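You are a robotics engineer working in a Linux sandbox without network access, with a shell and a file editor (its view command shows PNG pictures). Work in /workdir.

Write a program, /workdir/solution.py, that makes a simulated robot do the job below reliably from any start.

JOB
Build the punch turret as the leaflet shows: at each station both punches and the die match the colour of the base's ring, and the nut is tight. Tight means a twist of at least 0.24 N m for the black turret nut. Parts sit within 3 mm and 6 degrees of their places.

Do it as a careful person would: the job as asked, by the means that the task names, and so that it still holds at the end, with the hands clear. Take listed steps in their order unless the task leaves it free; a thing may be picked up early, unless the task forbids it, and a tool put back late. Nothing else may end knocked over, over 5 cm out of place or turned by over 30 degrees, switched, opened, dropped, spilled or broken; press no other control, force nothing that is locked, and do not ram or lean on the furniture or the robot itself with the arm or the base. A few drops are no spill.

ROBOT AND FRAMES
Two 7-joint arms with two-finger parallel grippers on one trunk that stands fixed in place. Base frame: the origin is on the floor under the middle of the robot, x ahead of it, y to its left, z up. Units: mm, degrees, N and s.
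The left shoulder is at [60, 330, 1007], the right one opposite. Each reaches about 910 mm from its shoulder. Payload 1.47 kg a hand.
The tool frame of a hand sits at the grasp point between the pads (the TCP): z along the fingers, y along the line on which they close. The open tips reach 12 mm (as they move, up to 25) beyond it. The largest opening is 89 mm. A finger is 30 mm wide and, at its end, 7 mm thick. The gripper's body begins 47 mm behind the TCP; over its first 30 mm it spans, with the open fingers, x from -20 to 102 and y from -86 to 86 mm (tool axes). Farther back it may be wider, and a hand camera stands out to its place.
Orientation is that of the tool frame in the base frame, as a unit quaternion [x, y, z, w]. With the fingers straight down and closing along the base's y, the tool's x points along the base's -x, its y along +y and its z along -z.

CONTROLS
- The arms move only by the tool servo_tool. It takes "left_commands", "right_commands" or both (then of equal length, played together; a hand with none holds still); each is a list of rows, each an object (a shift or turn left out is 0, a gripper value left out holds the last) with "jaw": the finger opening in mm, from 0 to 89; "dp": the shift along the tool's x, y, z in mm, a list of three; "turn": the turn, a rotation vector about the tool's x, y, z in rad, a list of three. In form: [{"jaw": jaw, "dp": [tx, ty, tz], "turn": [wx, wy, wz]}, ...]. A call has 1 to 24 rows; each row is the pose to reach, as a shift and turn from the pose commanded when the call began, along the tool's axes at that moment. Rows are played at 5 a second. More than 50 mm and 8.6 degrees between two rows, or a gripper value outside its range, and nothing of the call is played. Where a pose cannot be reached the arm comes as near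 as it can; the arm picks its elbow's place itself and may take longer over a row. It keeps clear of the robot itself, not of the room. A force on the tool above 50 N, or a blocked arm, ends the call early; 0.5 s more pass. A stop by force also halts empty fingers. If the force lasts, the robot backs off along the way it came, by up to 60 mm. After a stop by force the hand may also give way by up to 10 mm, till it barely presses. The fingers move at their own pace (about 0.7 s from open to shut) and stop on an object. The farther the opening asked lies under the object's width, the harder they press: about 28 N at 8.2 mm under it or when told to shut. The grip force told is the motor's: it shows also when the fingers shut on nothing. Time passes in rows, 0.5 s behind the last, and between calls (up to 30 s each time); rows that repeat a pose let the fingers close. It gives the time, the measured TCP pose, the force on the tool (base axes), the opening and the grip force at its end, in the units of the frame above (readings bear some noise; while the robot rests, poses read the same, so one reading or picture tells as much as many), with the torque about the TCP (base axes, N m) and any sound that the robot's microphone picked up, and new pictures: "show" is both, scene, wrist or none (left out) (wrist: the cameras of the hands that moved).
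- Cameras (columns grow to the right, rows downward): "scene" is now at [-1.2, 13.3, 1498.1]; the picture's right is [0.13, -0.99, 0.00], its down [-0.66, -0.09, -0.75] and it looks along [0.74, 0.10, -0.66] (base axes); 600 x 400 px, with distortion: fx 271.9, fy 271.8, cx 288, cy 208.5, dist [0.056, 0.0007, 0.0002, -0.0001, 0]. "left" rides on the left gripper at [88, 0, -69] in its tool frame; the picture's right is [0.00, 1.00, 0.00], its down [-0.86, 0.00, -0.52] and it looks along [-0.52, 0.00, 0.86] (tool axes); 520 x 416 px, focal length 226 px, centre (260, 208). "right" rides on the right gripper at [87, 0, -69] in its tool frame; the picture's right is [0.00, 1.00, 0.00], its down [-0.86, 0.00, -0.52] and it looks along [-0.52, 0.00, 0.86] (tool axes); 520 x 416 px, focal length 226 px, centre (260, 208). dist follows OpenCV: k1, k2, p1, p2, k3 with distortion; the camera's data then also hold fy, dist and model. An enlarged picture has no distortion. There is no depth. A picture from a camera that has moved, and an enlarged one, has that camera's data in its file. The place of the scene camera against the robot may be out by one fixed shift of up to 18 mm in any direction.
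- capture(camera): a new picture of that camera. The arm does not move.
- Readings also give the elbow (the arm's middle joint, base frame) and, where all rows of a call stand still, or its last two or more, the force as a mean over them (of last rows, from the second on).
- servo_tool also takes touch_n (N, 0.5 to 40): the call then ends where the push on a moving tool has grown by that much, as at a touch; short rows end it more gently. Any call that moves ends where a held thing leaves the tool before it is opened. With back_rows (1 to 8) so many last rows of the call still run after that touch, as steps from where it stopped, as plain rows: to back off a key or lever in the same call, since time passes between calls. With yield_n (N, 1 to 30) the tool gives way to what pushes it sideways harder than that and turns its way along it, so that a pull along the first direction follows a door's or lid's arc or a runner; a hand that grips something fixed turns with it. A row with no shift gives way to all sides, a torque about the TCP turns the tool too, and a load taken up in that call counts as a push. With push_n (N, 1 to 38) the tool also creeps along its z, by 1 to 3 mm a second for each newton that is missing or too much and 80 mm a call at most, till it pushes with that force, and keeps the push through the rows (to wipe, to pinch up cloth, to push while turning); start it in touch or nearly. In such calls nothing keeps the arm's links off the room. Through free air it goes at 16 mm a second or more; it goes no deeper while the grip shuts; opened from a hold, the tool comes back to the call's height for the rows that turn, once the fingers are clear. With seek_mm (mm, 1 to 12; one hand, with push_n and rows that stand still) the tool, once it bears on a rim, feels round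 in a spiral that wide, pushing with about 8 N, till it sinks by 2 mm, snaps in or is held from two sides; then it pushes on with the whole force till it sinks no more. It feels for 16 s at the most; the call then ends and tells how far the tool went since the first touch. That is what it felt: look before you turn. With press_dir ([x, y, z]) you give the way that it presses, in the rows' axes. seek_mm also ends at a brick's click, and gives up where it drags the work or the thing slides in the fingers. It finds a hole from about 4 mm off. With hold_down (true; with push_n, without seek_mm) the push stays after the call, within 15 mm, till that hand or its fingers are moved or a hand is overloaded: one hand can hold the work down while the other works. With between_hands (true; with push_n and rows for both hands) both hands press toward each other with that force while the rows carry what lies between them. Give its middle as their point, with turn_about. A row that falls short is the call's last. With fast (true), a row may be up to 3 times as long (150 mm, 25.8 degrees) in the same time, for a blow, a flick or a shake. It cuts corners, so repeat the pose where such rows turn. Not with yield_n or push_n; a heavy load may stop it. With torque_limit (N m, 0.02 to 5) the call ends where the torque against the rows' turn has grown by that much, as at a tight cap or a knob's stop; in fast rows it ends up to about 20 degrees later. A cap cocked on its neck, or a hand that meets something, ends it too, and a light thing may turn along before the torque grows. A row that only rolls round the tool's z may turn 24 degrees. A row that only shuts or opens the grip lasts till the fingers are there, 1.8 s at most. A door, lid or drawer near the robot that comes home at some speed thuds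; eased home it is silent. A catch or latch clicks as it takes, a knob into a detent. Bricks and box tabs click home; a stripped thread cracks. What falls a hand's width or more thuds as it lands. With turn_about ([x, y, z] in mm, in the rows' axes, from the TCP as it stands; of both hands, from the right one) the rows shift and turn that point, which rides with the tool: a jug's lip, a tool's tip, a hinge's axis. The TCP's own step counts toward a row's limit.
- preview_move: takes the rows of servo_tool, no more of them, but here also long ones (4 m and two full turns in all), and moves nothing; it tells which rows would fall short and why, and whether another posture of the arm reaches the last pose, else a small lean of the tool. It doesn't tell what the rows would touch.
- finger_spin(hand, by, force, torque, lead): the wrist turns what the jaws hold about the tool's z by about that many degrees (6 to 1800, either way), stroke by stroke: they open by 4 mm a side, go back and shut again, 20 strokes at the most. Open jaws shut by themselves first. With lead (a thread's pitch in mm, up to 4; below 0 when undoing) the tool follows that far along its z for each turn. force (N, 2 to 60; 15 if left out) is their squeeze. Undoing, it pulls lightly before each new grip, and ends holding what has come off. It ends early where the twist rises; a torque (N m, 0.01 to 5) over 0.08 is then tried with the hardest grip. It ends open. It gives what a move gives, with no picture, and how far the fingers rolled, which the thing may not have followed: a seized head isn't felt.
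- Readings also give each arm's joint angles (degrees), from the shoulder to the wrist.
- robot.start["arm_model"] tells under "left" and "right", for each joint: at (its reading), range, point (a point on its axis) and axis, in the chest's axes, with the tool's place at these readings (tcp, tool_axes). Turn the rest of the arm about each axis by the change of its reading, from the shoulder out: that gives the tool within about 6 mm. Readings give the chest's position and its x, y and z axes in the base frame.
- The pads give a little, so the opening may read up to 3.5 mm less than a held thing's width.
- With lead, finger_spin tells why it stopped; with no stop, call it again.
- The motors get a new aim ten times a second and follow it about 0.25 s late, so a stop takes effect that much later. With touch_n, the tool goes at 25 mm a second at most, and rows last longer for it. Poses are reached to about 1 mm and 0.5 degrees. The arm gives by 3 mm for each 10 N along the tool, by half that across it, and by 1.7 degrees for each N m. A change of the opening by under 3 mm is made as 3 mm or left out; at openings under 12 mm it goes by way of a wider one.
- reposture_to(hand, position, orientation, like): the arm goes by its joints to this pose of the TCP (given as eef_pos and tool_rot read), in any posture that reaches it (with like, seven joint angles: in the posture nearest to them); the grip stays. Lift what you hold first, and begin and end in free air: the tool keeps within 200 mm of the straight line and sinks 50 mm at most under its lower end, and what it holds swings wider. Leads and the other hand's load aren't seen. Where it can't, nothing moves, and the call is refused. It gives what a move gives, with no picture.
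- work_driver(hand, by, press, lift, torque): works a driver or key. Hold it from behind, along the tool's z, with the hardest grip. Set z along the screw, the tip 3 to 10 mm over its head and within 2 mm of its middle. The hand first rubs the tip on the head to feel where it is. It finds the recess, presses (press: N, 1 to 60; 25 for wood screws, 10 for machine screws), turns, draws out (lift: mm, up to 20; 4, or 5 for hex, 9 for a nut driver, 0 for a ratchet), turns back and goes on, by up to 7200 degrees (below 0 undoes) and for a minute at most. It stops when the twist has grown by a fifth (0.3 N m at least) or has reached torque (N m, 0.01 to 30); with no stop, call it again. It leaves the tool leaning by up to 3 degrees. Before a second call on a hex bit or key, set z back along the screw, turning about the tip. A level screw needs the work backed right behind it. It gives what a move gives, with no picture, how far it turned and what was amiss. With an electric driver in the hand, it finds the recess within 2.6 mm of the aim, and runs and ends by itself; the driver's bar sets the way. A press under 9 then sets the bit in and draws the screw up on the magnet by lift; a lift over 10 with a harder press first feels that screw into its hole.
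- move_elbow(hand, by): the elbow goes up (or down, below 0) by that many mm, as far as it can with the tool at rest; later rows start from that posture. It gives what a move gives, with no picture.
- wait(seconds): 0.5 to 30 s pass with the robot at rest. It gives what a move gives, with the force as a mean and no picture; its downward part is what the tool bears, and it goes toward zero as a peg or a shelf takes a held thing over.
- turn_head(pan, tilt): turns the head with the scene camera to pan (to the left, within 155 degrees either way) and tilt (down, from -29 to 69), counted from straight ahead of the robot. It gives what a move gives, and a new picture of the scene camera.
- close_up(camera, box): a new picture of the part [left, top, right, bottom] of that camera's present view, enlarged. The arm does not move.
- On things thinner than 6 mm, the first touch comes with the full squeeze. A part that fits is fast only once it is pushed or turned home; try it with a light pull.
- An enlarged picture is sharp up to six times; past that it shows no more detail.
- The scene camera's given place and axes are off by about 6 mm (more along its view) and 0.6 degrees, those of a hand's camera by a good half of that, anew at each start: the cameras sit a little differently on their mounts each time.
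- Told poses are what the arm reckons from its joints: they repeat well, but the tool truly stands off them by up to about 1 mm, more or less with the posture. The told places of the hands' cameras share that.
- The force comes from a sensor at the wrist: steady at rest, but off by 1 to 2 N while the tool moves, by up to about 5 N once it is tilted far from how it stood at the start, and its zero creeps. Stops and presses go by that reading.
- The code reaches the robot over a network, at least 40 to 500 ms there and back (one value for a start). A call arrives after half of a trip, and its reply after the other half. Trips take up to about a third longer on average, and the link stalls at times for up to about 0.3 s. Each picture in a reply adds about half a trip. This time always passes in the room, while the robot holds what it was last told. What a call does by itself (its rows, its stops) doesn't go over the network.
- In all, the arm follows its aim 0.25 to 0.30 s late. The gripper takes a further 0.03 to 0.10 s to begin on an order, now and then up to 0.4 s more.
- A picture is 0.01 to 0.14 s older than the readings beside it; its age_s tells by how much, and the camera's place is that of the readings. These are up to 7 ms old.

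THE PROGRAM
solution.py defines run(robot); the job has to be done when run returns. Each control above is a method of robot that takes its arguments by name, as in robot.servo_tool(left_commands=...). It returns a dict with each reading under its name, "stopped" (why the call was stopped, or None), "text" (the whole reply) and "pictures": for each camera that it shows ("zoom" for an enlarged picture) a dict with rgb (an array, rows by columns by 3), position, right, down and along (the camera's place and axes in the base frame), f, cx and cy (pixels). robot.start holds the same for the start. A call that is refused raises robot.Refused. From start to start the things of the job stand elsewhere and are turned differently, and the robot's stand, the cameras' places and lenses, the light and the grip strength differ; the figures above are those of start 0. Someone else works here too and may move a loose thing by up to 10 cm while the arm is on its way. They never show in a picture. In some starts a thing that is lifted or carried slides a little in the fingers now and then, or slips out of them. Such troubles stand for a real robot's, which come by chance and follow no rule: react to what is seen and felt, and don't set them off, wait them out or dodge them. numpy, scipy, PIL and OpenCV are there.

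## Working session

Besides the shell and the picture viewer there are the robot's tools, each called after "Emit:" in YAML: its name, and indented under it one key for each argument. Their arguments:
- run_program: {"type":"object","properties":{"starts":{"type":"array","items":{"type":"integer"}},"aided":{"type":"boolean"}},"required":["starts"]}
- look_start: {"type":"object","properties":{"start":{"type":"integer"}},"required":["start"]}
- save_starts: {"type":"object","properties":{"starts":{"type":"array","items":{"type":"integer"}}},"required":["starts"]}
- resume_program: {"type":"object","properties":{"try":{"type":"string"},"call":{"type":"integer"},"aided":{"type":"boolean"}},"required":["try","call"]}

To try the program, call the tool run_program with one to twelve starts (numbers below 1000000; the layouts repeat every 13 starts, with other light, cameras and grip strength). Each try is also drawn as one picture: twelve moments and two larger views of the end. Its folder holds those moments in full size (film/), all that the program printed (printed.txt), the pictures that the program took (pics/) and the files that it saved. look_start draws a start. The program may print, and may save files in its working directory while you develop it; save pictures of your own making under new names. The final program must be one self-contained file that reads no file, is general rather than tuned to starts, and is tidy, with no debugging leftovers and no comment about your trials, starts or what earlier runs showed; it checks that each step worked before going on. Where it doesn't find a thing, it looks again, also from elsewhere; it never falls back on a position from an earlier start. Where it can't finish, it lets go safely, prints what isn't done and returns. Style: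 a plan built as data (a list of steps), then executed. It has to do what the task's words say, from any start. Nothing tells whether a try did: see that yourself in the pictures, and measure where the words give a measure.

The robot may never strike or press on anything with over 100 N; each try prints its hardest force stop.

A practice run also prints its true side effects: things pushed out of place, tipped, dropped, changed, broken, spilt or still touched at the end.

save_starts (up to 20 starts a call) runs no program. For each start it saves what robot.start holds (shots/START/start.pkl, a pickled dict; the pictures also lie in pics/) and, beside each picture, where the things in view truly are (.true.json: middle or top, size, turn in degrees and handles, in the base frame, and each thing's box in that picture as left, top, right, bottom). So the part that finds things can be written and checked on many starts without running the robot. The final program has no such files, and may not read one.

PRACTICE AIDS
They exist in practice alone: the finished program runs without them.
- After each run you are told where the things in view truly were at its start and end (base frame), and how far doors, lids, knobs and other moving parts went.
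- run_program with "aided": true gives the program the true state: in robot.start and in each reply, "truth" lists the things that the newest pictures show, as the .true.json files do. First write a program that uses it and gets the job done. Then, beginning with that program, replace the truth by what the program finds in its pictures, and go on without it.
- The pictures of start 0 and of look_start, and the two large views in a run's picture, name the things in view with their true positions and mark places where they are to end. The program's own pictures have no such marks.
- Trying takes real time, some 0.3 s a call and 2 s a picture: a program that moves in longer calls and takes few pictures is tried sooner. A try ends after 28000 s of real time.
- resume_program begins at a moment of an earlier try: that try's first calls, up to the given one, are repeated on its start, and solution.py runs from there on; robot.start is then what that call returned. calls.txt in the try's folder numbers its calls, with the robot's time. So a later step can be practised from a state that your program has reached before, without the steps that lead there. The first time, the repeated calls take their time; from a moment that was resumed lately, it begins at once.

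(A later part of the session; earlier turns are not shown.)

View /workdir/dev/a.png

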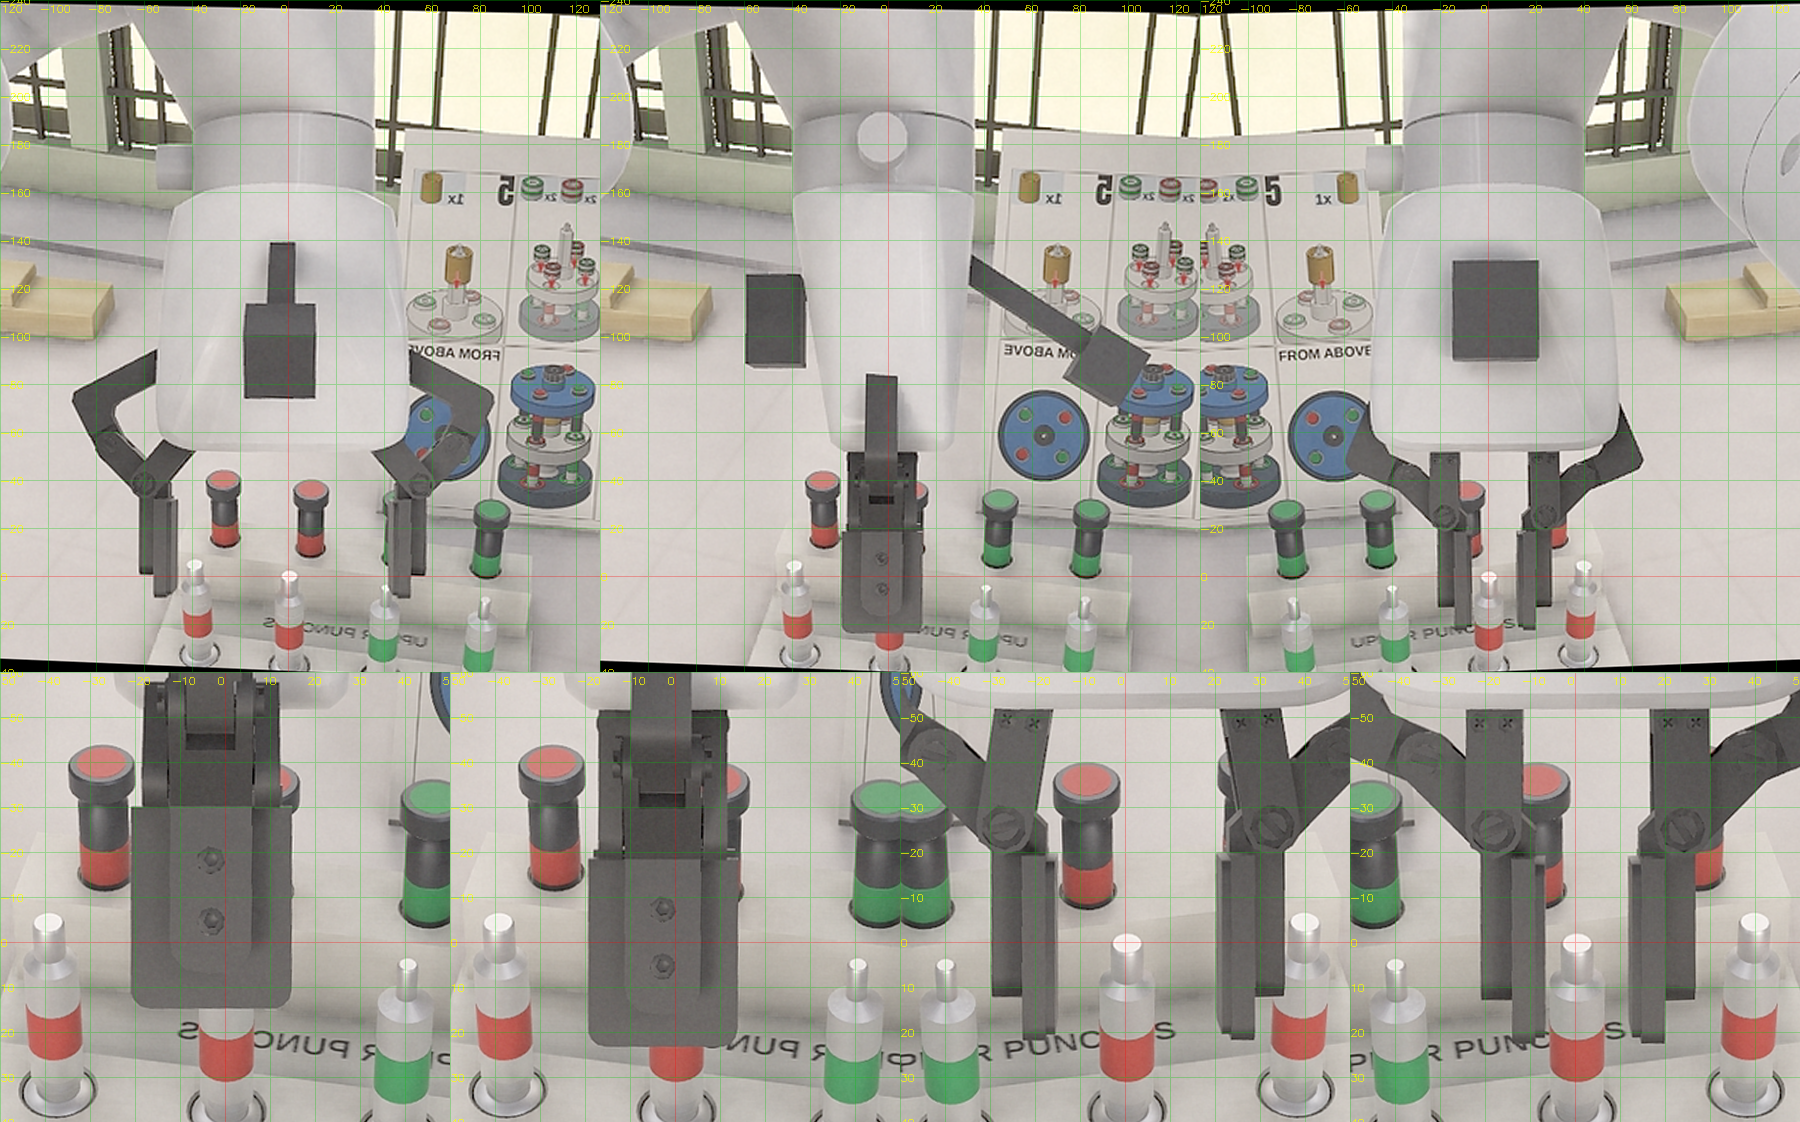

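View /workdir/dev/b.png

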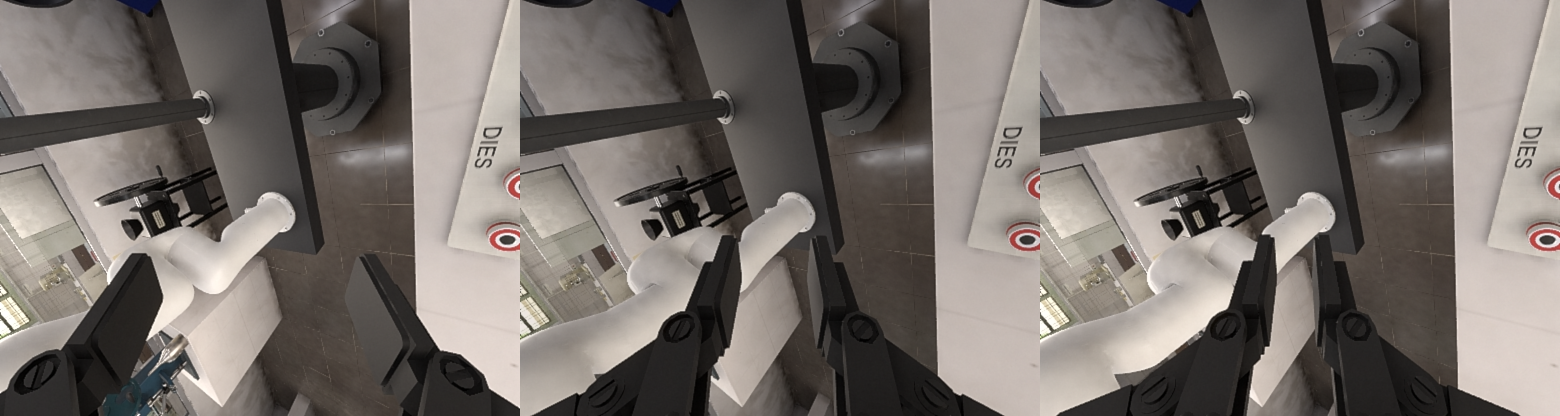

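```bash
cd /workdir; cat > dev/lib1.py <<'E'
import numpy as np, json, pickle
from scipy.spatial.transform import Rotation as Rot
UP=np.array([0,0,1.])
def frame(head,tilt):
    a,b=np.radians([head,tilt]); h=np.array([np.cos(a),np.sin(a),0])
    x=np.cos(b)*h+np.sin(b)*UP; z=np.sin(b)*h-np.cos(b)*UP
    return np.array([x,np.cross(z,x),z]).T
def proj(pic,P):
    d=np.array(P,float)-pic['position']; z=d@pic['along']
    return np.stack([pic['cx']+pic['f']*(d@pic['right'])/z, pic['cy']+pic['f']*(d@pic['down'])/z],-1)
CAM=np.array([88,0,-69.]); LOOK=np.array([-.5168,0,.8562])
class H:
    def __init__(s,robot,h,log):
        s.r=robot; s.h=h; s.log=log; s.read(robot.start)
    def read(s,r):
        s.last=r; h=s.h; s.p=np.array(r[h+'_eef_pos'],float); s.R=Rot.from_quat(r[h+'_tool_rot']).as_matrix(); s.q=r[h+'_joint angles']; s.F=np.array(r[h+'_contact_force']); s.w=r[h+'_gripper_width']; return r
    def go(s,p,R=None,jaw=None,step=40,hold=0,**kw):
        p=np.array(p,float); R=s.R if R is None else R
        while True:
            dp=s.R.T@(p-s.p); w=Rot.from_matrix(s.R.T@R).as_rotvec()
            n=max(1,int(np.ceil(max(np.linalg.norm(dp)/step,np.degrees(np.linalg.norm(w))/8))))
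            m=min(n,24-hold)
            rows=[dict(dp=list(dp*(i+1)/n),turn=list(w*(i+1)/n),**({'jaw':jaw} if jaw is not None else {})) for i in range(m)]
            r=s.read(s.r.servo_tool(**{s.h+'_commands':rows+[rows[-1]]*hold},**kw))
            if r['stopped']: print('STOP',r['stopped']); return r
            if m==n:
                if np.linalg.norm(p-s.p)>2: print('short',p,s.p,s.q, r['text'].split('head pan')[1])
                return r
    def view(s,P,head,tilt,dist):
        R=frame(head,tilt); s.go(np.array(P)-R@(CAM+(LOOK*np.cos(.15)+np.array([.8562,0,.5168])*np.sin(.15))*dist),R,hold=2)
    def zoom(s,tag,P,rad):
        R=s.R; pic=dict(position=s.p+R@CAM,right=R[:,1],along=R@LOOK,down=np.cross(R@LOOK,R[:,1]),f=226.4,cx=260,cy=208)
        u,v=proj(pic,P); k=max(rad*226.4/((np.array(P)-pic['position'])@pic['along']),35)
        box=[int(max(0,u-k*1.25)),int(max(0,v-k)),int(min(520,u+k*1.25)),int(min(416,v+k))]
        z=s.r.close_up(camera=s.h,box=box)['pictures']['zoom']
        s.log.append(dict(tag=tag,hand=s.h,p=s.p,R=s.R,q=s.q,pic=z,P=P)); return z
E
cat dev/lib1.py > solution.py; cat >> solution.py <<'E'
def run(robot):
    log=[]; L=H(robot,'left',log); Rr=H(robot,'right',log)
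    try:
        L.go([380,400,1200]); L.go(L.p,frame(270,10)); L.go([420,380,1150],frame(0,30)); print(L.q)
        Rr.go([380,-300,1200]); Rr.go(Rr.p,frame(90,10)); Rr.go([420,-300,1150],frame(0,30)); print(Rr.q)
        for head,tilt,dist in((0,40,230),(-30,75,260)):
            L.view([546,345,925],head,tilt,dist); print(L.p,L.q); L.zoom('table',[546,345,925],80); L.zoom('tablehub',[546,345,945],30)
        for head,tilt,dist in((0,45,230),(-10,80,300)):
            L.view([715,328,925],head,tilt,dist); print(L.p,L.q); L.zoom('guide',[715,328,925],80); L.zoom('guidehub',[715,328,935],30)
        for head,tilt,dist in((0,55,220),(0,85,260)):
            L.view([850,315,920],head,tilt,dist); print(L.p,L.q); L.zoom('spacer',[845,275,921],30); L.zoom('nut',[853,355,908],30)
        L.go([450,380,1150],frame(0,30))
        for head,tilt,dist in((-60,50,300),(-90,80,300)):
            L.view([602,111,930],head,tilt,dist); print(L.p,L.q); L.zoom('base',[602,111,930],90); L.zoom('basehole',[569,144,915],30)
        L.view([602,111,1090],-90,105,170); print(L.p,L.q); L.zoom('post',[602,111,1090],30)
        L.view([602,111,1100],-90,50,170); print(L.p,L.q); L.zoom('post',[602,111,1100],30)
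        L.go([450,380,1200],frame(0,30))
        for head,tilt,dist in((0,40,200),(0,85,230)):
            Rr.view([508,-171,910],head,tilt,dist); print(Rr.p,Rr.q); Rr.zoom('gdie',[513,-141,909],25); Rr.zoom('rdie',[504,-202,909],25)
        Rr.view([582,-182,943],0,100,250); print(Rr.p,Rr.q); Rr.zoom('glow',[587,-152,943],55); Rr.zoom('rlow',[578,-213,943],55)
        Rr.view([600,-182,943],0,45,300); print(Rr.p,Rr.q); Rr.zoom('rack',[587,-182,920],150); Rr.zoom('rup',[662,-225,960],50)
        Rr.view([582,-182,1150],0,45,200)
        Rr.view([600,-230,943],80,60,300); print(Rr.p,Rr.q); Rr.view([600,-270,943],80,95,280); print(Rr.p,Rr.q); Rr.zoom('rack',[587,-260,930],120); Rr.zoom('rup',[654,-287,945],55)
    finally: pickle.dump(log,open('log.pkl','wb'))
E
```

```text
(no output)
```

Emit:
run_program:
  starts: [0]

```text
start 0: the program ran to its end; ended at 64 s after 53 calls; force stops 0; side effects: none; picture: runs/004_start0/film.png
truly, at the start (base frame, mm): turret base middle [602.0, 111.0, 998.0], turned -90.0 degrees; silver die table middle [546.0, 345.0, 924.0], turned -96.0 degrees; blue punch guide middle [715.0, 328.0, 918.0], turned -96.0 degrees; brass turret spacer middle [845.0, 275.0, 921.0], turned -96.0 degrees; green lower punch middle [596.0, -91.0, 943.0], turned -98.0 degrees; green die middle [522.0, -80.0, 909.0], turned -98.0 degrees; green upper punch middle [680.0, -103.0, 945.0], turned -98.0 degrees; red lower punch middle [578.0, -213.0, 943.0], turned -98.0 degrees; red die middle [504.0, -202.0, 909.0], turned -98.0 degrees; red upper punch middle [662.0, -225.0, 945.0], turned -98.0 degrees; green lower punch middle [587.0, -152.0, 943.0], turned -98.0 degrees; green die middle [513.0, -141.0, 909.0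], turned -98.0 degrees; green upper punch middle [671.0, -164.0, 945.0], turned -98.0 degrees; red lower punch middle [569.0, -275.0, 943.0], turned -98.0 degrees; red die middle [495.0, -264.0, 909.0], turned -98.0 degrees; red upper punch middle [654.0, -287.0, 945.0], turned -98.0 degrees
truly, at the end (base frame, mm): turret base middle [602.0, 111.0, 998.0], turned -90.0 degrees; silver die table middle [542.0, 348.0, 924.0], turned -96.0 degrees; blue punch guide middle [715.0, 328.0, 918.0], turned -96.0 degrees; brass turret spacer middle [845.0, 275.0, 921.0], turned -96.0 degrees; green lower punch middle [596.0, -91.0, 943.0], turned -98.0 degrees; green die middle [522.0, -80.0, 909.0], turned -98.0 degrees; green upper punch middle [680.0, -103.0, 945.0], turned -98.0 degrees; red lower punch middle [578.0, -213.0, 943.0], turned -98.0 degrees; red die middle [504.0, -202.0, 909.0], turned -98.0 degrees; red upper punch middle [662.0, -225.0, 945.0], turned -98.0 degrees; green lower punch middle [587.0, -152.0, 943.0], turned -98.0 degrees; green die middle [513.0, -141.0, 909.0], turned -98.0 degrees; green upper punch middle [671.0, -164.0, 945.0], turned -98.0 degrees; red lower punch middle [569.0, -275.0, 943.0], turned -98.0 degrees; red die middle [495.0, -264.0, 909.0], turned -98.0 degrees; red upper punch middle [654.0, -287.0, 945.0], turned -98.0 degrees
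[-7.0, -44.7, -2.5, 135.5, 3.3, 59.3, -10.0]
[7.4, -45.0, -0.6, 135.3, -4.3, 60.1, 8.3]
[ 452.5  345.3 1035. ] [-4.1, -44.0, 1.6, 159.5, 6.7, 24.9, -7.6]
[406.6 426.3 980.8] [20.2, -76.2, -78.2, 171.2, 1.8, 18.4, -82.3]
[ 613.3  327.4 1026.3] [-0.6, -8.0, 1.0, 137.5, 0.8, 5.4, -0.4]
[517.7 362.5 988. ] [89.4, -25.9, -107.4, 165.8, -24.4, -63.2, -20.5]
[737.  315.7 993.9] [141.0, -40.0, -112.6, 99.7, 80.0, -36.9, -100.0]
STOP stopped in row 5 (left hand): the arm was blocked (forearm on something outside); the commanded pose is now the measured one
[692.5 316.1 974.6] [128.8, -60.4, -108.8, 129.0, 10.2, -67.6, -58.8]
short [ 530.92610046  234.10360509 1084.41040565] [ 528.9  236.1 1083.2] [139.9, -96.4, -35.7, 104.8, 94.1, -94.5, -175.1] , tilt: [7.5, 41.6]
hardest press of base, trunk or arm so far: 58 N
stops so far: 1
[ 528.9  236.1 1083.2] [139.9, -96.4, -35.7, 104.8, 94.1, -94.5, -175.1]
short [602.         311.30880791 992.64943436] [ 528.9  237.  1082.4] [139.8, -96.6, -35.8, 105.0, 94.1, -94.5, -175.2] , tilt: [7.5, 41.6]
hardest press of base, trunk or arm so far: 58 N
stops so far: 1
[ 528.9  237.  1082.4] [139.8, -96.6, -35.8, 105.0, 94.1, -94.5, -175.2]
short [ 602.          190.12618044 1045.10917361] [ 529.1  236.8 1081. ] [139.6, -97.1, -35.7, 105.4, 94.1, -94.1, -175.2] , tilt: [7.5, 41.6]
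hardest press of base, trunk or arm so far: 58 N
stops so far: 1
[ 529.1  236.8 1081. ] [139.6, -97.1, -35.7, 105.4, 94.1, -94.1, -175.2]
short [ 602.          193.15732481 1139.06805224] [ 529.2  235.8 1082. ] [139.7, -96.9, -35.8, 105.2, 94.1, -94.1, -175.1] , tilt: [7.5, 41.6]
hardest press of base, trunk or arm so far: 58 N
stops so far: 1
[ 529.2  235.8 1082. ] [139.7, -96.9, -35.8, 105.2, 94.1, -94.1, -175.1]
[ 424.1 -171.4  990.2] [4.1, -40.3, 26.0, 161.4, -5.8, 20.2, 34.5]
[ 366.4 -170.9  922.7] [35.8, -23.9, 29.5, 177.6, -110.1, 65.2, 162.4]
[ 420.8 -182.2  922.1] [14.0, 7.7, 38.5, 171.3, -128.5, 101.9, 175.0]
[ 471.4 -181.6 1109.4] [31.5, -36.0, -4.9, 142.9, -37.4, 36.8, 49.4]
[ 569.5 -394.  1069.3] [91.0, -75.1, -78.0, 99.3, -17.4, 74.7, -69.7]
STOP stopped in row 6 (right hand): the arm was blocked; the commanded pose is now the measured one
[ 567.7 -444.6  974.1] [88.1, -98.6, -87.0, 96.4, -11.8, 76.1, -85.9]
```

```bash
cd /workdir; cat > dev/showlog.py <<'E'
import sys,pickle,cv2,numpy as np
L=pickle.load(open(sys.argv[1],'rb')); cols=int(sys.argv[2]); sc=float(sys.argv[3]); idx=[int(i) for i in sys.argv[4:]] or range(len(L))
ims=[]
for i in idx:
    im=cv2.resize(L[i]['pic']['rgb'][...,::-1],(int(520*sc),int(416*sc)),interpolation=cv2.INTER_AREA).copy(); cv2.putText(im,f"{i} {L[i]['tag']}",(4,14),0,0.5,(0,255,255),1); ims.append(im)
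while len(ims)%cols: ims.append(np.zeros_like(ims[0]))
cv2.imwrite('dev/a.png',np.vstack([np.hstack(ims[i:i+cols]) for i in range(0,len(ims),cols)]))
E
python3 dev/showlog.py runs/004_start0/log.pkl 6 0.62
```

```text
(no output)
```

View /workdir/dev/a.png

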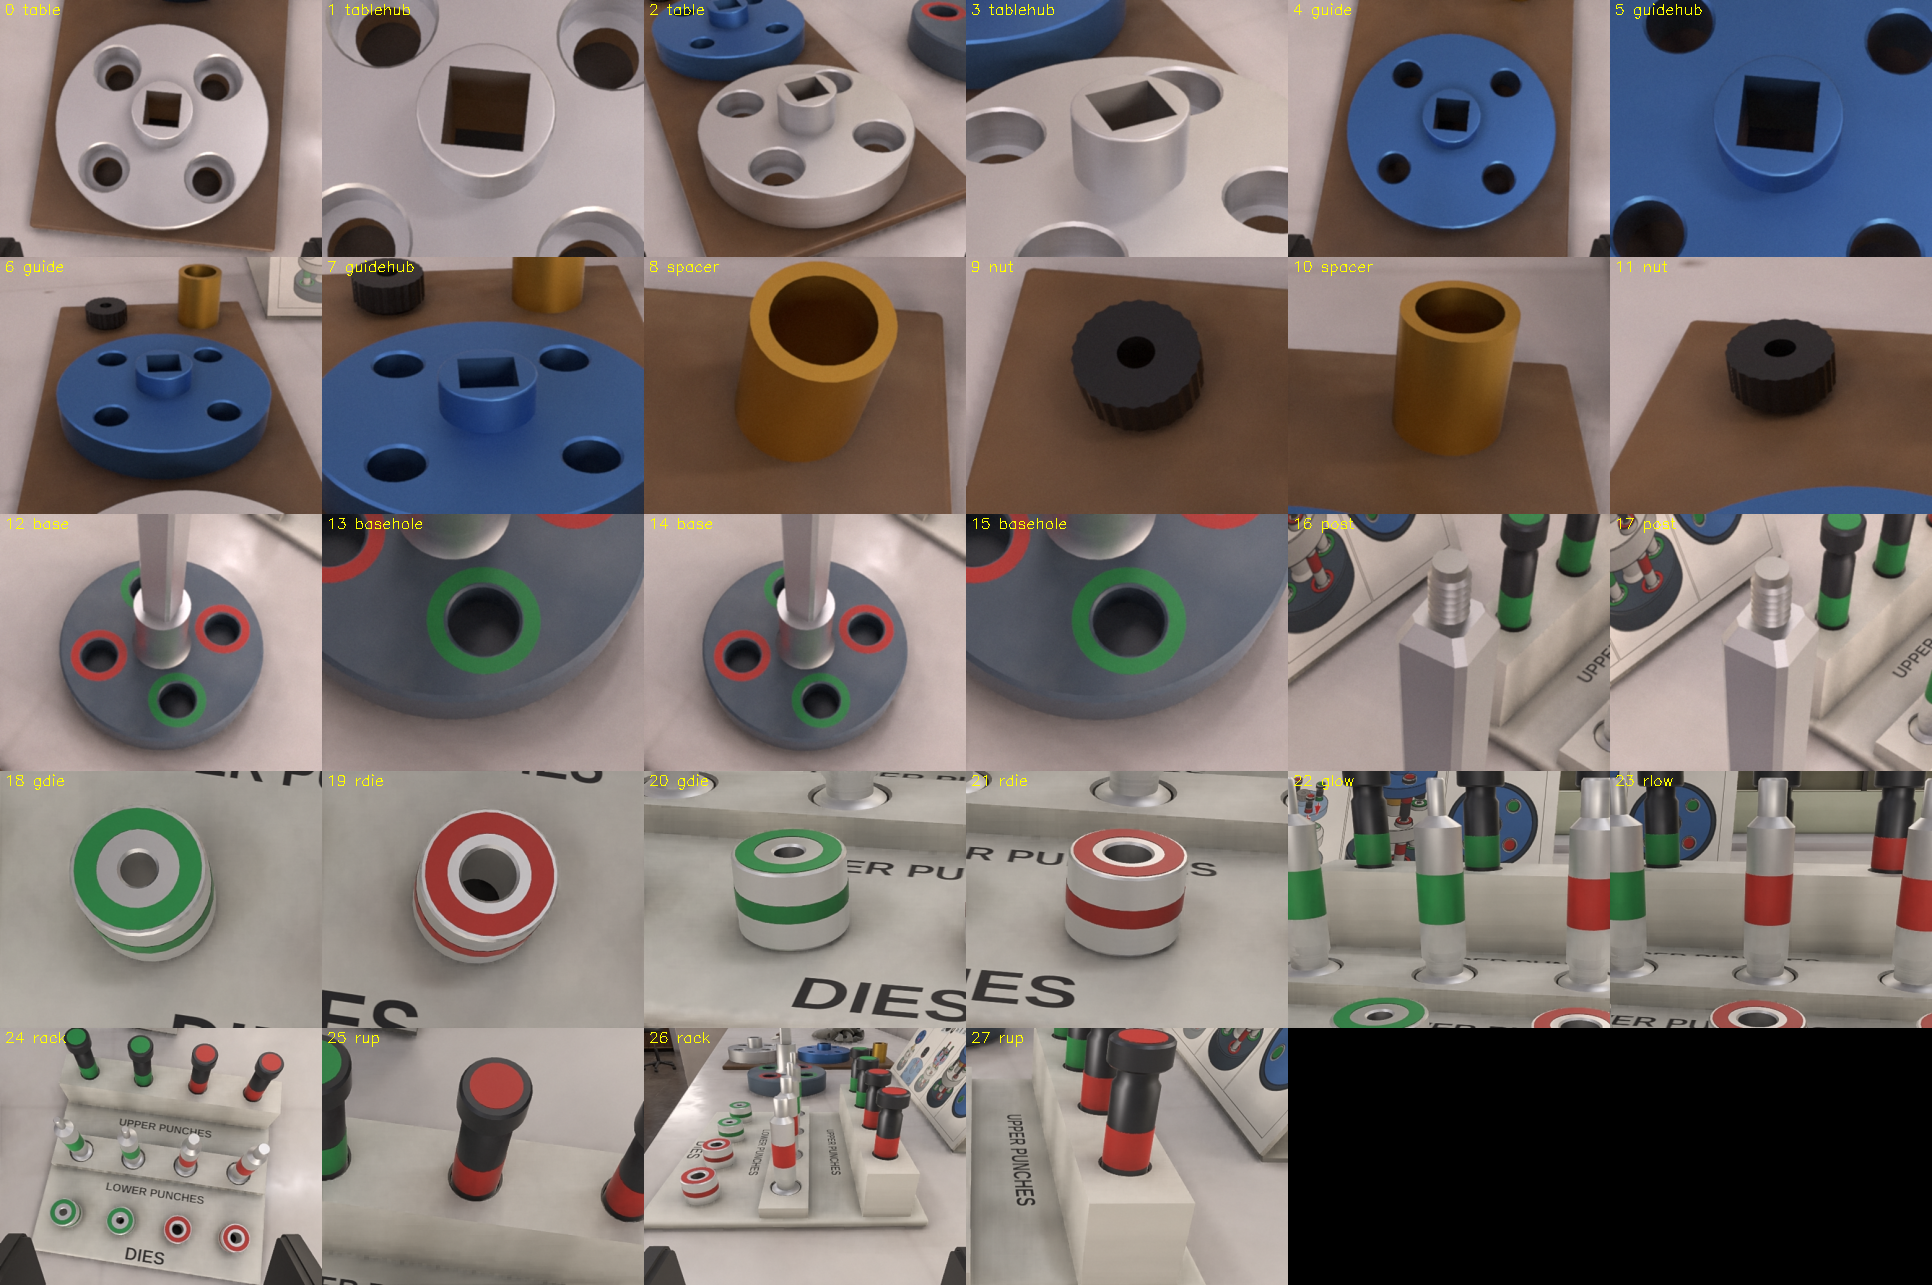

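```bash
cd /workdir; cat > dev/meas.py <<'E'
import pickle, numpy as np, cv2
from scipy.optimize import least_squares
from scipy.ndimage import map_coordinates, gaussian_filter
def proj(pic,P):
    d=np.array(P,float)-pic['position']; z=d@pic['along']
    return np.stack([pic['cx']-.5+pic['f']*(d@pic['right'])/z, pic['cy']-.5+pic['f']*(d@pic['down'])/z],-1)
def circ(c,r,pic=None,part=None,n=72):
    a=np.linspace(0,2*np.pi,n,endpoint=False)
    if part:
        a0=np.arctan2(*(pic['P0']-pic['position'])[1::-1])+(np.pi if part[0]=='front' else 0); a=a0+np.radians(np.linspace(-part[1],part[1],n//2))
    e=np.stack([np.cos(a),np.sin(a),0*a],1); return np.array(c)+r*e, np.cross([0,0,1],e)
def seg(a,b,n=16):
    a=np.array(a,float);b=np.array(b,float); t=np.linspace(.1,.9,n)[:,None]; return a+(b-a)*t, np.tile((b-a)/np.linalg.norm(b-a),(n,1))
def sil(c,r,z0,z1,pic):
    d=pic['position'][:2]-np.array(c[:2]); a=np.arctan2(d[1],d[0]); b=np.arccos(r/np.linalg.norm(d)); o=[]
    for s in(-1,1):
        p=np.array(c[:2])+r*np.array([np.cos(a+s*b),np.sin(a+s*b)]); o.append(seg([*p,z0],[*p,z1]))
    return o
def fit(pics,model,th,free,ws=(14,8,5,3,3,2.5),):
    th=dict(th)
    for p in pics:
        if 'im' not in p: p['im']=gaussian_filter(np.sqrt(p['rgb'].astype('f')),(1,1,0))
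    for w in ws:
        obs=[]
        for i,p in enumerate(pics):
            C=model(th,p,i); P=np.vstack([c[0] for c in C]); T=np.vstack([c[1] for c in C])
            u=proj(p,P); t=proj(p,P+.1*T)-u; t/=np.linalg.norm(t,axis=1)[:,None]; n=t[:,::-1]*[1,-1]
            s=np.arange(-2*w,2*w+.1,.25); prof=0
            for k in(-2,0,2):
                X=u[:,None]+n[:,None]*s[None,:,None]+k*t[:,None]
                prof=prof+np.stack([map_coordinates(p['im'][...,c],[X[...,1],X[...,0]],order=1,mode='nearest') for c in range(3)],-1)
            g=np.linalg.norm(prof[:,4:]-prof[:,:-4],axis=2); s=s[2:-2]; j=np.argmax(g*np.exp(-.5*(s/w)**2),1)
            for _ in range(8):
                ii=np.arange(len(j)); j=np.clip(j,1,len(s)-2); j=j+(g[ii,j+1]>g[ii,j])*1-((g[ii,j-1]>g[ii,j])&(g[ii,j+1]<=g[ii,j]))*1
            j=np.clip(j,0,len(s)-1); gm=g[np.arange(len(j)),j]
            obs.append((u+n*s[j][:,None],n,np.clip(gm/1.0,0,1)*(gm>.25)))
        def res(x):
            t2={**th,**dict(zip(free,x))}; o=[]
            for i,p in enumerate(pics):
                P=np.vstack([c[0] for c in model(t2,p,i)]); o.append(((proj(p,P)-obs[i][0])*obs[i][1]).sum(1)*obs[i][2])
            return np.concatenate(o+[(np.array(x)-x0)*.02])
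        x0=np.array([th[k] for k in free],float); r=least_squares(res,x0,loss='cauchy',f_scale=max(w/5,.6)); th.update(zip(free,r.x))
    print({k:round(float(th[k]),2) for k in free},'med',np.median(abs(r.fun)).round(2)); return th
def draw(pics,model,th,sc=1.2):
    o=[]
    for i,p in enumerate(pics):
        im=cv2.resize(p['rgb'][...,::-1],None,fx=sc,fy=sc,interpolation=cv2.INTER_CUBIC).copy()
        for c in model(th,p,i):
            for u in proj(p,c[0]): cv2.circle(im,tuple(np.round(((u+.5)*sc-.5)*16).astype(int)),14,(0,255,255),-1,cv2.LINE_AA,4)
        o.append(cv2.resize(im,(int(520*sc),int(416*sc))))
    return o
def sheet(ims,cols,f='dev/a.png'):
    ims=list(ims)
    while len(ims)%cols: ims.append(np.zeros_like(ims[0]))
    cv2.imwrite(f,np.vstack([np.hstack(ims[i:i+cols]) for i in range(0,len(ims),cols)]))
def back(pic,u,v,z):
    d=pic['along']+pic['right']*(u-pic['cx'])/pic['f']+pic['down']*(v-pic['cy'])/pic['f']; return pic['position']+d*(z-pic['position'][2])/d[2]
E
cat > dev/m1.py <<'E'
from meas import *
L=pickle.load(open('runs/004_start0/log.pkl','rb'))
for l in L: l['pic']['P0']=np.array(l['P'],float)
def P(*i): return [L[k]['pic'] for k in i]
out=[]
def off(t,i): return np.array([t[f'x{i//2}'],t[f'y{i//2}'],t[f'z{i//2}']])
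def disc(t,p,i):
    c=off(t,i); Z=np.array([0,0,1.]); o=[circ(c+Z*t['H'],t['rh'])]
    y=np.radians(t['yaw']); e=lambda a:np.array([np.cos(y+a),np.sin(y+a),0])
    for k in range(4):
        a=np.pi/4+k*np.pi/2; o.append(seg(c+Z*t['H']+e(a)*t['sq']/2**.5,c+Z*t['H']+e(a+np.pi/2)*t['sq']/2**.5))
        if i%2==0: o.append(circ(c+Z*t['h']+e(a)*t['rs'],t['rc']))
    if i%2==0: o+=[circ(c+Z*t['h'],68,p,('back',80)),circ(c,68,p,('front',70))]+[circ(c+Z*(t['h']-1),68,p,('front',70))]
    return o
for idx,t in(((0,1,2,3),dict(H=49,h=25,rh=17.5,sq=21,rs=46,rc=15.5,yaw=-96)),((4,5,6,7),dict(H=36,h=22,rh=17.5,sq=21,rs=46,rc=10.8,yaw=-96))):
    ps=P(*idx)
    uv={0:[(161,110),(806-644,88)],4:[(1451-1288,116),(164,363-257)]}[idx[0]]
    for k in(0,1):
        c=back(ps[2*k],uv[k][0]/.62,uv[k][1]/.62,900+t['H']); t.update({f'x{k}':c[0],f'y{k}':c[1],f'z{k}':900})
    t=fit(ps,disc,t,[f'{a}{k}' for a in'xyz' for k in(0,1)]+['yaw'],ws=(8,5))
    t=fit(ps,disc,t,[k for k in t if k!='H'],ws=(6,4,3,2.5)); out+=draw(ps,disc,t,.92)
sheet(out,4)
E
PYTHONPATH=dev python3 dev/m1.py
```

```text
Traceback (most recent call last):
  File "/workdir/dev/m1.py", line 1, in <module>
    from meas import *
  File "/workdir/dev/meas.py", line 1, in <module>
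    import pickle, numpy as np, cv2
ModuleNotFoundError: No module named 'cv2'
```

View /workdir/dev/a.png

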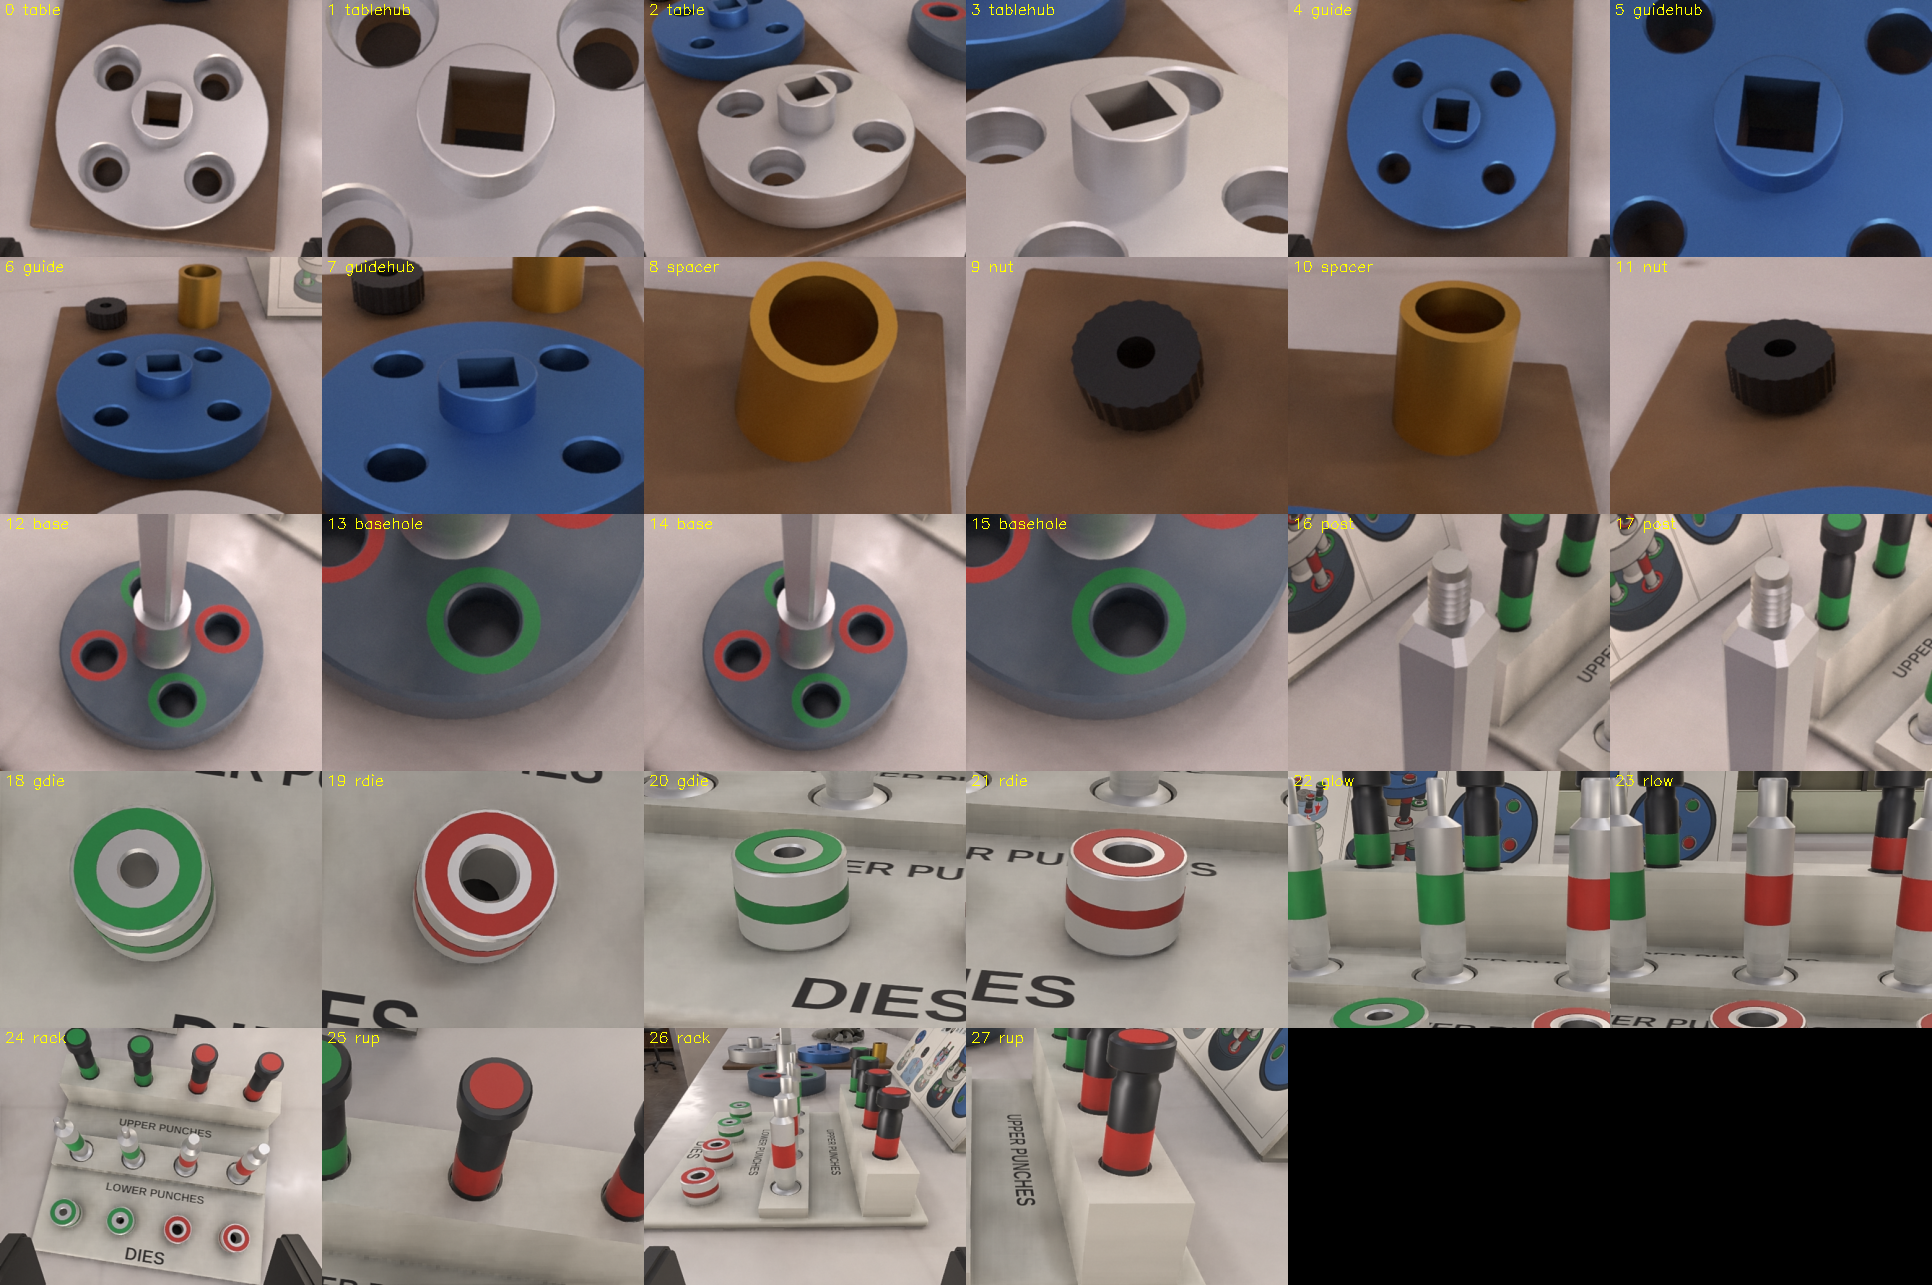

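```bash
cd /workdir; python3 dev/m1.py
```

```text
{'x0': 550.89, 'x1': 554.06, 'y0': 345.28, 'y1': 339.62, 'z0': 895.15, 'z1': 897.82, 'yaw': -95.99} med 1.09
{'h': 25.8, 'rh': 17.71, 'sq': 20.6, 'rs': 47.12, 'rc': 15.35, 'yaw': -96.05, 'x0': 551.61, 'y0': 345.19, 'z0': 893.32, 'x1': 554.19, 'y1': 339.56, 'z1': 897.63} med 0.49
{'x0': 721.54, 'x1': 724.76, 'y0': 327.44, 'y1': 324.87, 'z0': 892.89, 'z1': 898.08, 'yaw': -96.01} med 1.35
{'h': 20.95, 'rh': 17.78, 'sq': 20.59, 'rs': 47.09, 'rc': 9.77, 'yaw': -96.01, 'x0': 721.5, 'y0': 327.44, 'z0': 893.48, 'x1': 725.44, 'y1': 324.78, 'z1': 898.0} med 0.48
```

View /workdir/dev/a.png

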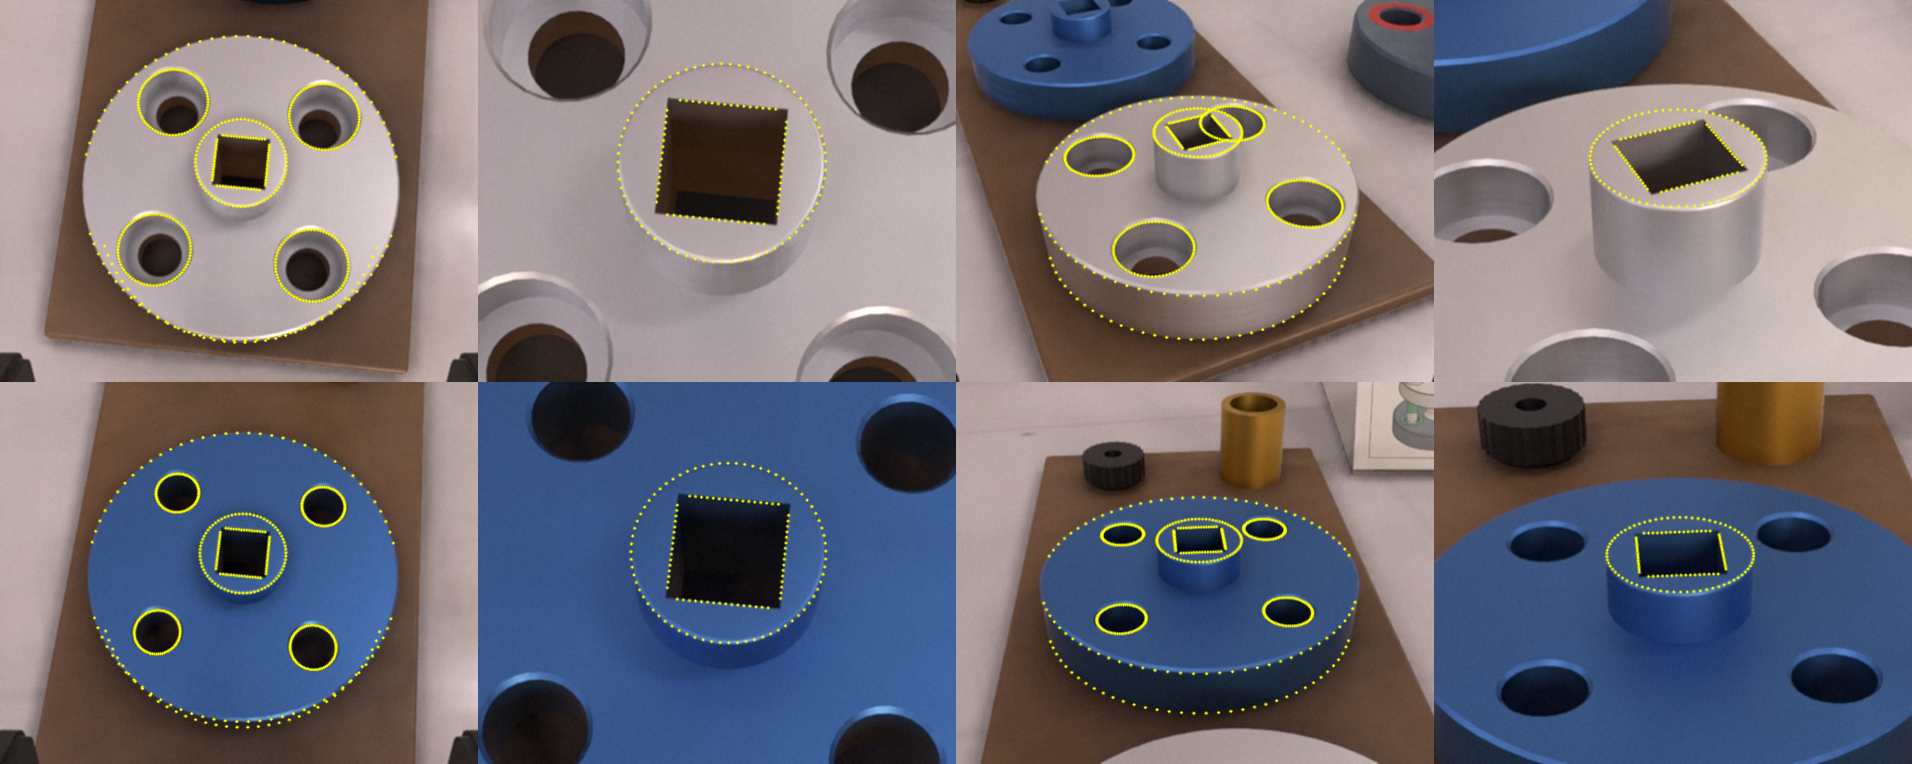

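```bash
cd /workdir; cat > dev/m2.py <<'E'
from meas import *
L=pickle.load(open('runs/004_start0/log.pkl','rb'))
for l in L: l['pic']['P0']=np.array(l['P'],float)
def P(*i): return [L[k]['pic'] for k in i]
def px(k,X,Y): return (X-322*(k%6))/.62,(Y-257*(k//6))/.62
out=[]; Z=np.array([0,0,1.])
def base(t,p,i):
    c=np.array([t['x'],t['y'],t['z']]); y=np.radians(t['yaw']); e=lambda a:np.array([np.cos(y+a),np.sin(y+a),0]); o=[]
    if i<2:
      for k in ((1,2,3) if i==0 else (2,)):
        a=np.pi/4+k*np.pi/2; o+=[circ(c+Z*t['h']+e(a)*47,t['ro']),circ(c+Z*t['h']+e(a)*47,t['ri'])]
    if i==0: o+=[circ(c+Z*(t['h']-1),76,p,('back',80)),circ(c,76,p,('front',70)),circ(c+Z*t['hc'],t['rc'],p,('front',120))]+sil(c,t['rc'],c[2]+t['h']+8,c[2]+t['hc'],p)
    if i==2:
        o+=[circ(c+Z*t['H'],t['rt'])]+sil(c,t['rs'],c[2]+t['H']-10,c[2]+t['H']-2,p)
        for a,b in((-10,t['ch']),(10,t['ch']),(10,-t['ch'])): pass
        A=t['A'];B=t['B']
        for a,b in((-A,B),(-A,-B),(-B,-A),(B,-A),(B,A),(-B,A))[:4]:
            q=c+e(0)*a+e(np.pi/2)*b; o.append(seg(q+Z*165,q+Z*(t['hp']-1)))
        o.append(seg(c+e(0)*-A+e(np.pi/2)*B+Z*t['hp'],c+e(0)*-A-e(np.pi/2)*B+Z*t['hp']))
        o.append(seg(c+e(0)*-B+e(np.pi/2)*-A+Z*t['hp'],c+e(0)*B-e(np.pi/2)*A+Z*t['hp']))
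    return o
ps=P(14,15,16); c=back(ps[1],*px(15,1129,621),916)-[-33.2,33.2,26]
t=dict(x=c[0],y=c[1],z=890,yaw=-90,h=26,ro=19.5,ri=14,hc=72,rc=18,H=216,rt=4.5,rs=5,A=10,B=8,hp=197)
t=fit(ps[:2],base,t,['x','y','z','yaw','ro','ri'],ws=(10,6,4)); t=fit(ps[:2],base,t,['x','y','z','yaw','ro','ri','h','hc','rc'],ws=(6,4,3,2.5))
t=fit(ps,base,t,['x','y','z','yaw','ro','ri','h','hc','rc','H','rt','rs','A','B','hp'],ws=(8,6,4,3,2.5)); out+=draw(ps,base,t,.92)
def die(t,p,i):
    c=np.array([t[f'x{i}'],t[f'y{i}'],t[f'z{i}']]); return [circ(c+Z*22,t['ro']),circ(c+Z*22,t['ri']),circ(c+Z*t['b1'],14.5,p,('front',70)),circ(c+Z*t['b0'],14.5,p,('front',70))]+(sil(c,14.5,c[2]+2,c[2]+20,p)+[circ(c,14.5,p,('front',70))] if i else [])
for idx,uv in(((18,20),((138,868),(788,852))),((19,21),((489,875),(1128,853)))):
    ps=P(*idx); t=dict(ro=13.7,ri=8.8,b0=8,b1=14)
    for k in(0,1): c=back(ps[k],*px(idx[k],*uv[k]),920); t.update({f'x{k}':c[0],f'y{k}':c[1],f'z{k}':898})
    t=fit(ps,die,t,list(t),ws=(10,6,4,3,2.5)); out+=draw(ps,die,t,.92)[1:]
def sp(t,p,i):
    c=np.array([t[f'x{i}'],t[f'y{i}'],t[f'z{i}']]); return [circ(c+Z*t['H'],t['ro']),circ(c+Z*t['H'],t['ri']),circ(c,t['ro'],p,('front',70))]+sil(c,t['ro'],c[2]+2,c[2]+t['H']-2,p)
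for idx,uv,t,fr in(((8,10),((823,321),(1459,311)),dict(ro=17.5,ri=13.5,H=42),['ri','ro']),((9,11),((1136,352),(1780,348)),dict(ro=18,ri=5,H=16),['ri','ro','H'])):
    ps=P(*idx)
    for k in(0,1): c=back(ps[k],*px(idx[k],*uv[k]),(893,898)[k]+t['H']); t.update({f'x{k}':c[0],f'y{k}':c[1],f'z{k}':c[2]-t['H']})
    t=fit(ps,sp,t,fr+['x0','y0','x1','y1']+(['z0','z1'] if idx[0]==8 else []),ws=(10,6,4,3,2.5)); out+=draw(ps,sp,t,.92)[1:]
def side(p,c,lim,sc):
    d=np.array(c)-p['position'][:2]; d/=np.linalg.norm(d); e=np.array([d[1],-d[0],0])
    a,z=np.meshgrid(np.arange(lim[0],lim[1],1/sc),np.arange(lim[3],lim[2],-1/sc)); u=proj(p,np.array([*c,0])+a[...,None]*e+z[...,None]*Z).astype('f')
    im=cv2.remap(p['rgb'][...,::-1].copy(),u[...,0],u[...,1],cv2.INTER_CUBIC); o=im.copy()
    for x in range(-50,50,5): cv2.line(o,(int((x-lim[0])*sc),0),(int((x-lim[0])*sc),9999),(255,0,0) if x==0 else(0,255,255))
    for z in range(880,1120,5): cv2.line(o,(0,int((lim[3]-z)*sc)),(999,int((lim[3]-z)*sc)),(0,255,255)); cv2.putText(im,str(z),(0,int((lim[3]-z)*sc)+4),0,.4,(0,0,255))
    return cv2.addWeighted(im,.8,o,.2,0)
sheet(out,4)
cv2.imwrite('dev/b.png',np.hstack([side(L[22]['pic'],(587,-152),(-20,20,895,1000),7),side(L[23]['pic'],(578,-213),(-20,20,895,1000),7),side(L[27]['pic'],(654,-287),(-20,20,895,1000),7)]))
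E
python3 dev/m2.py
```

```text
{'x': 605.84, 'y': 103.51, 'z': 888.02, 'yaw': -90.27, 'ro': 20.53, 'ri': 12.87} med 0.52
{'x': 605.93, 'y': 103.38, 'z': 885.39, 'yaw': -90.25, 'ro': 20.56, 'ri': 12.87, 'h': 28.31, 'hc': 77.82, 'rc': 18.17} med 0.49Traceback (most recent call last):
  File "/workdir/dev/m2.py", line 25, in <module>
    t=fit(ps,base,t,['x','y','z','yaw','ro','ri','h','hc','rc','H','rt','rs','A','B','hp'],ws=(8,6,4,3,2.5)); out+=draw(ps,base,t,.92)
  File "/workdir/dev/meas.py", line 26, in fit
    C=model(th,p,i); P=np.vstack([c[0] for c in C]); T=np.vstack([c[1] for c in C])
  File "/workdir/dev/m2.py", line 15, in base
    for a,b in((-10,t['ch']),(10,t['ch']),(10,-t['ch'])): pass
                    ~^^^^^^
KeyError: 'ch'
```

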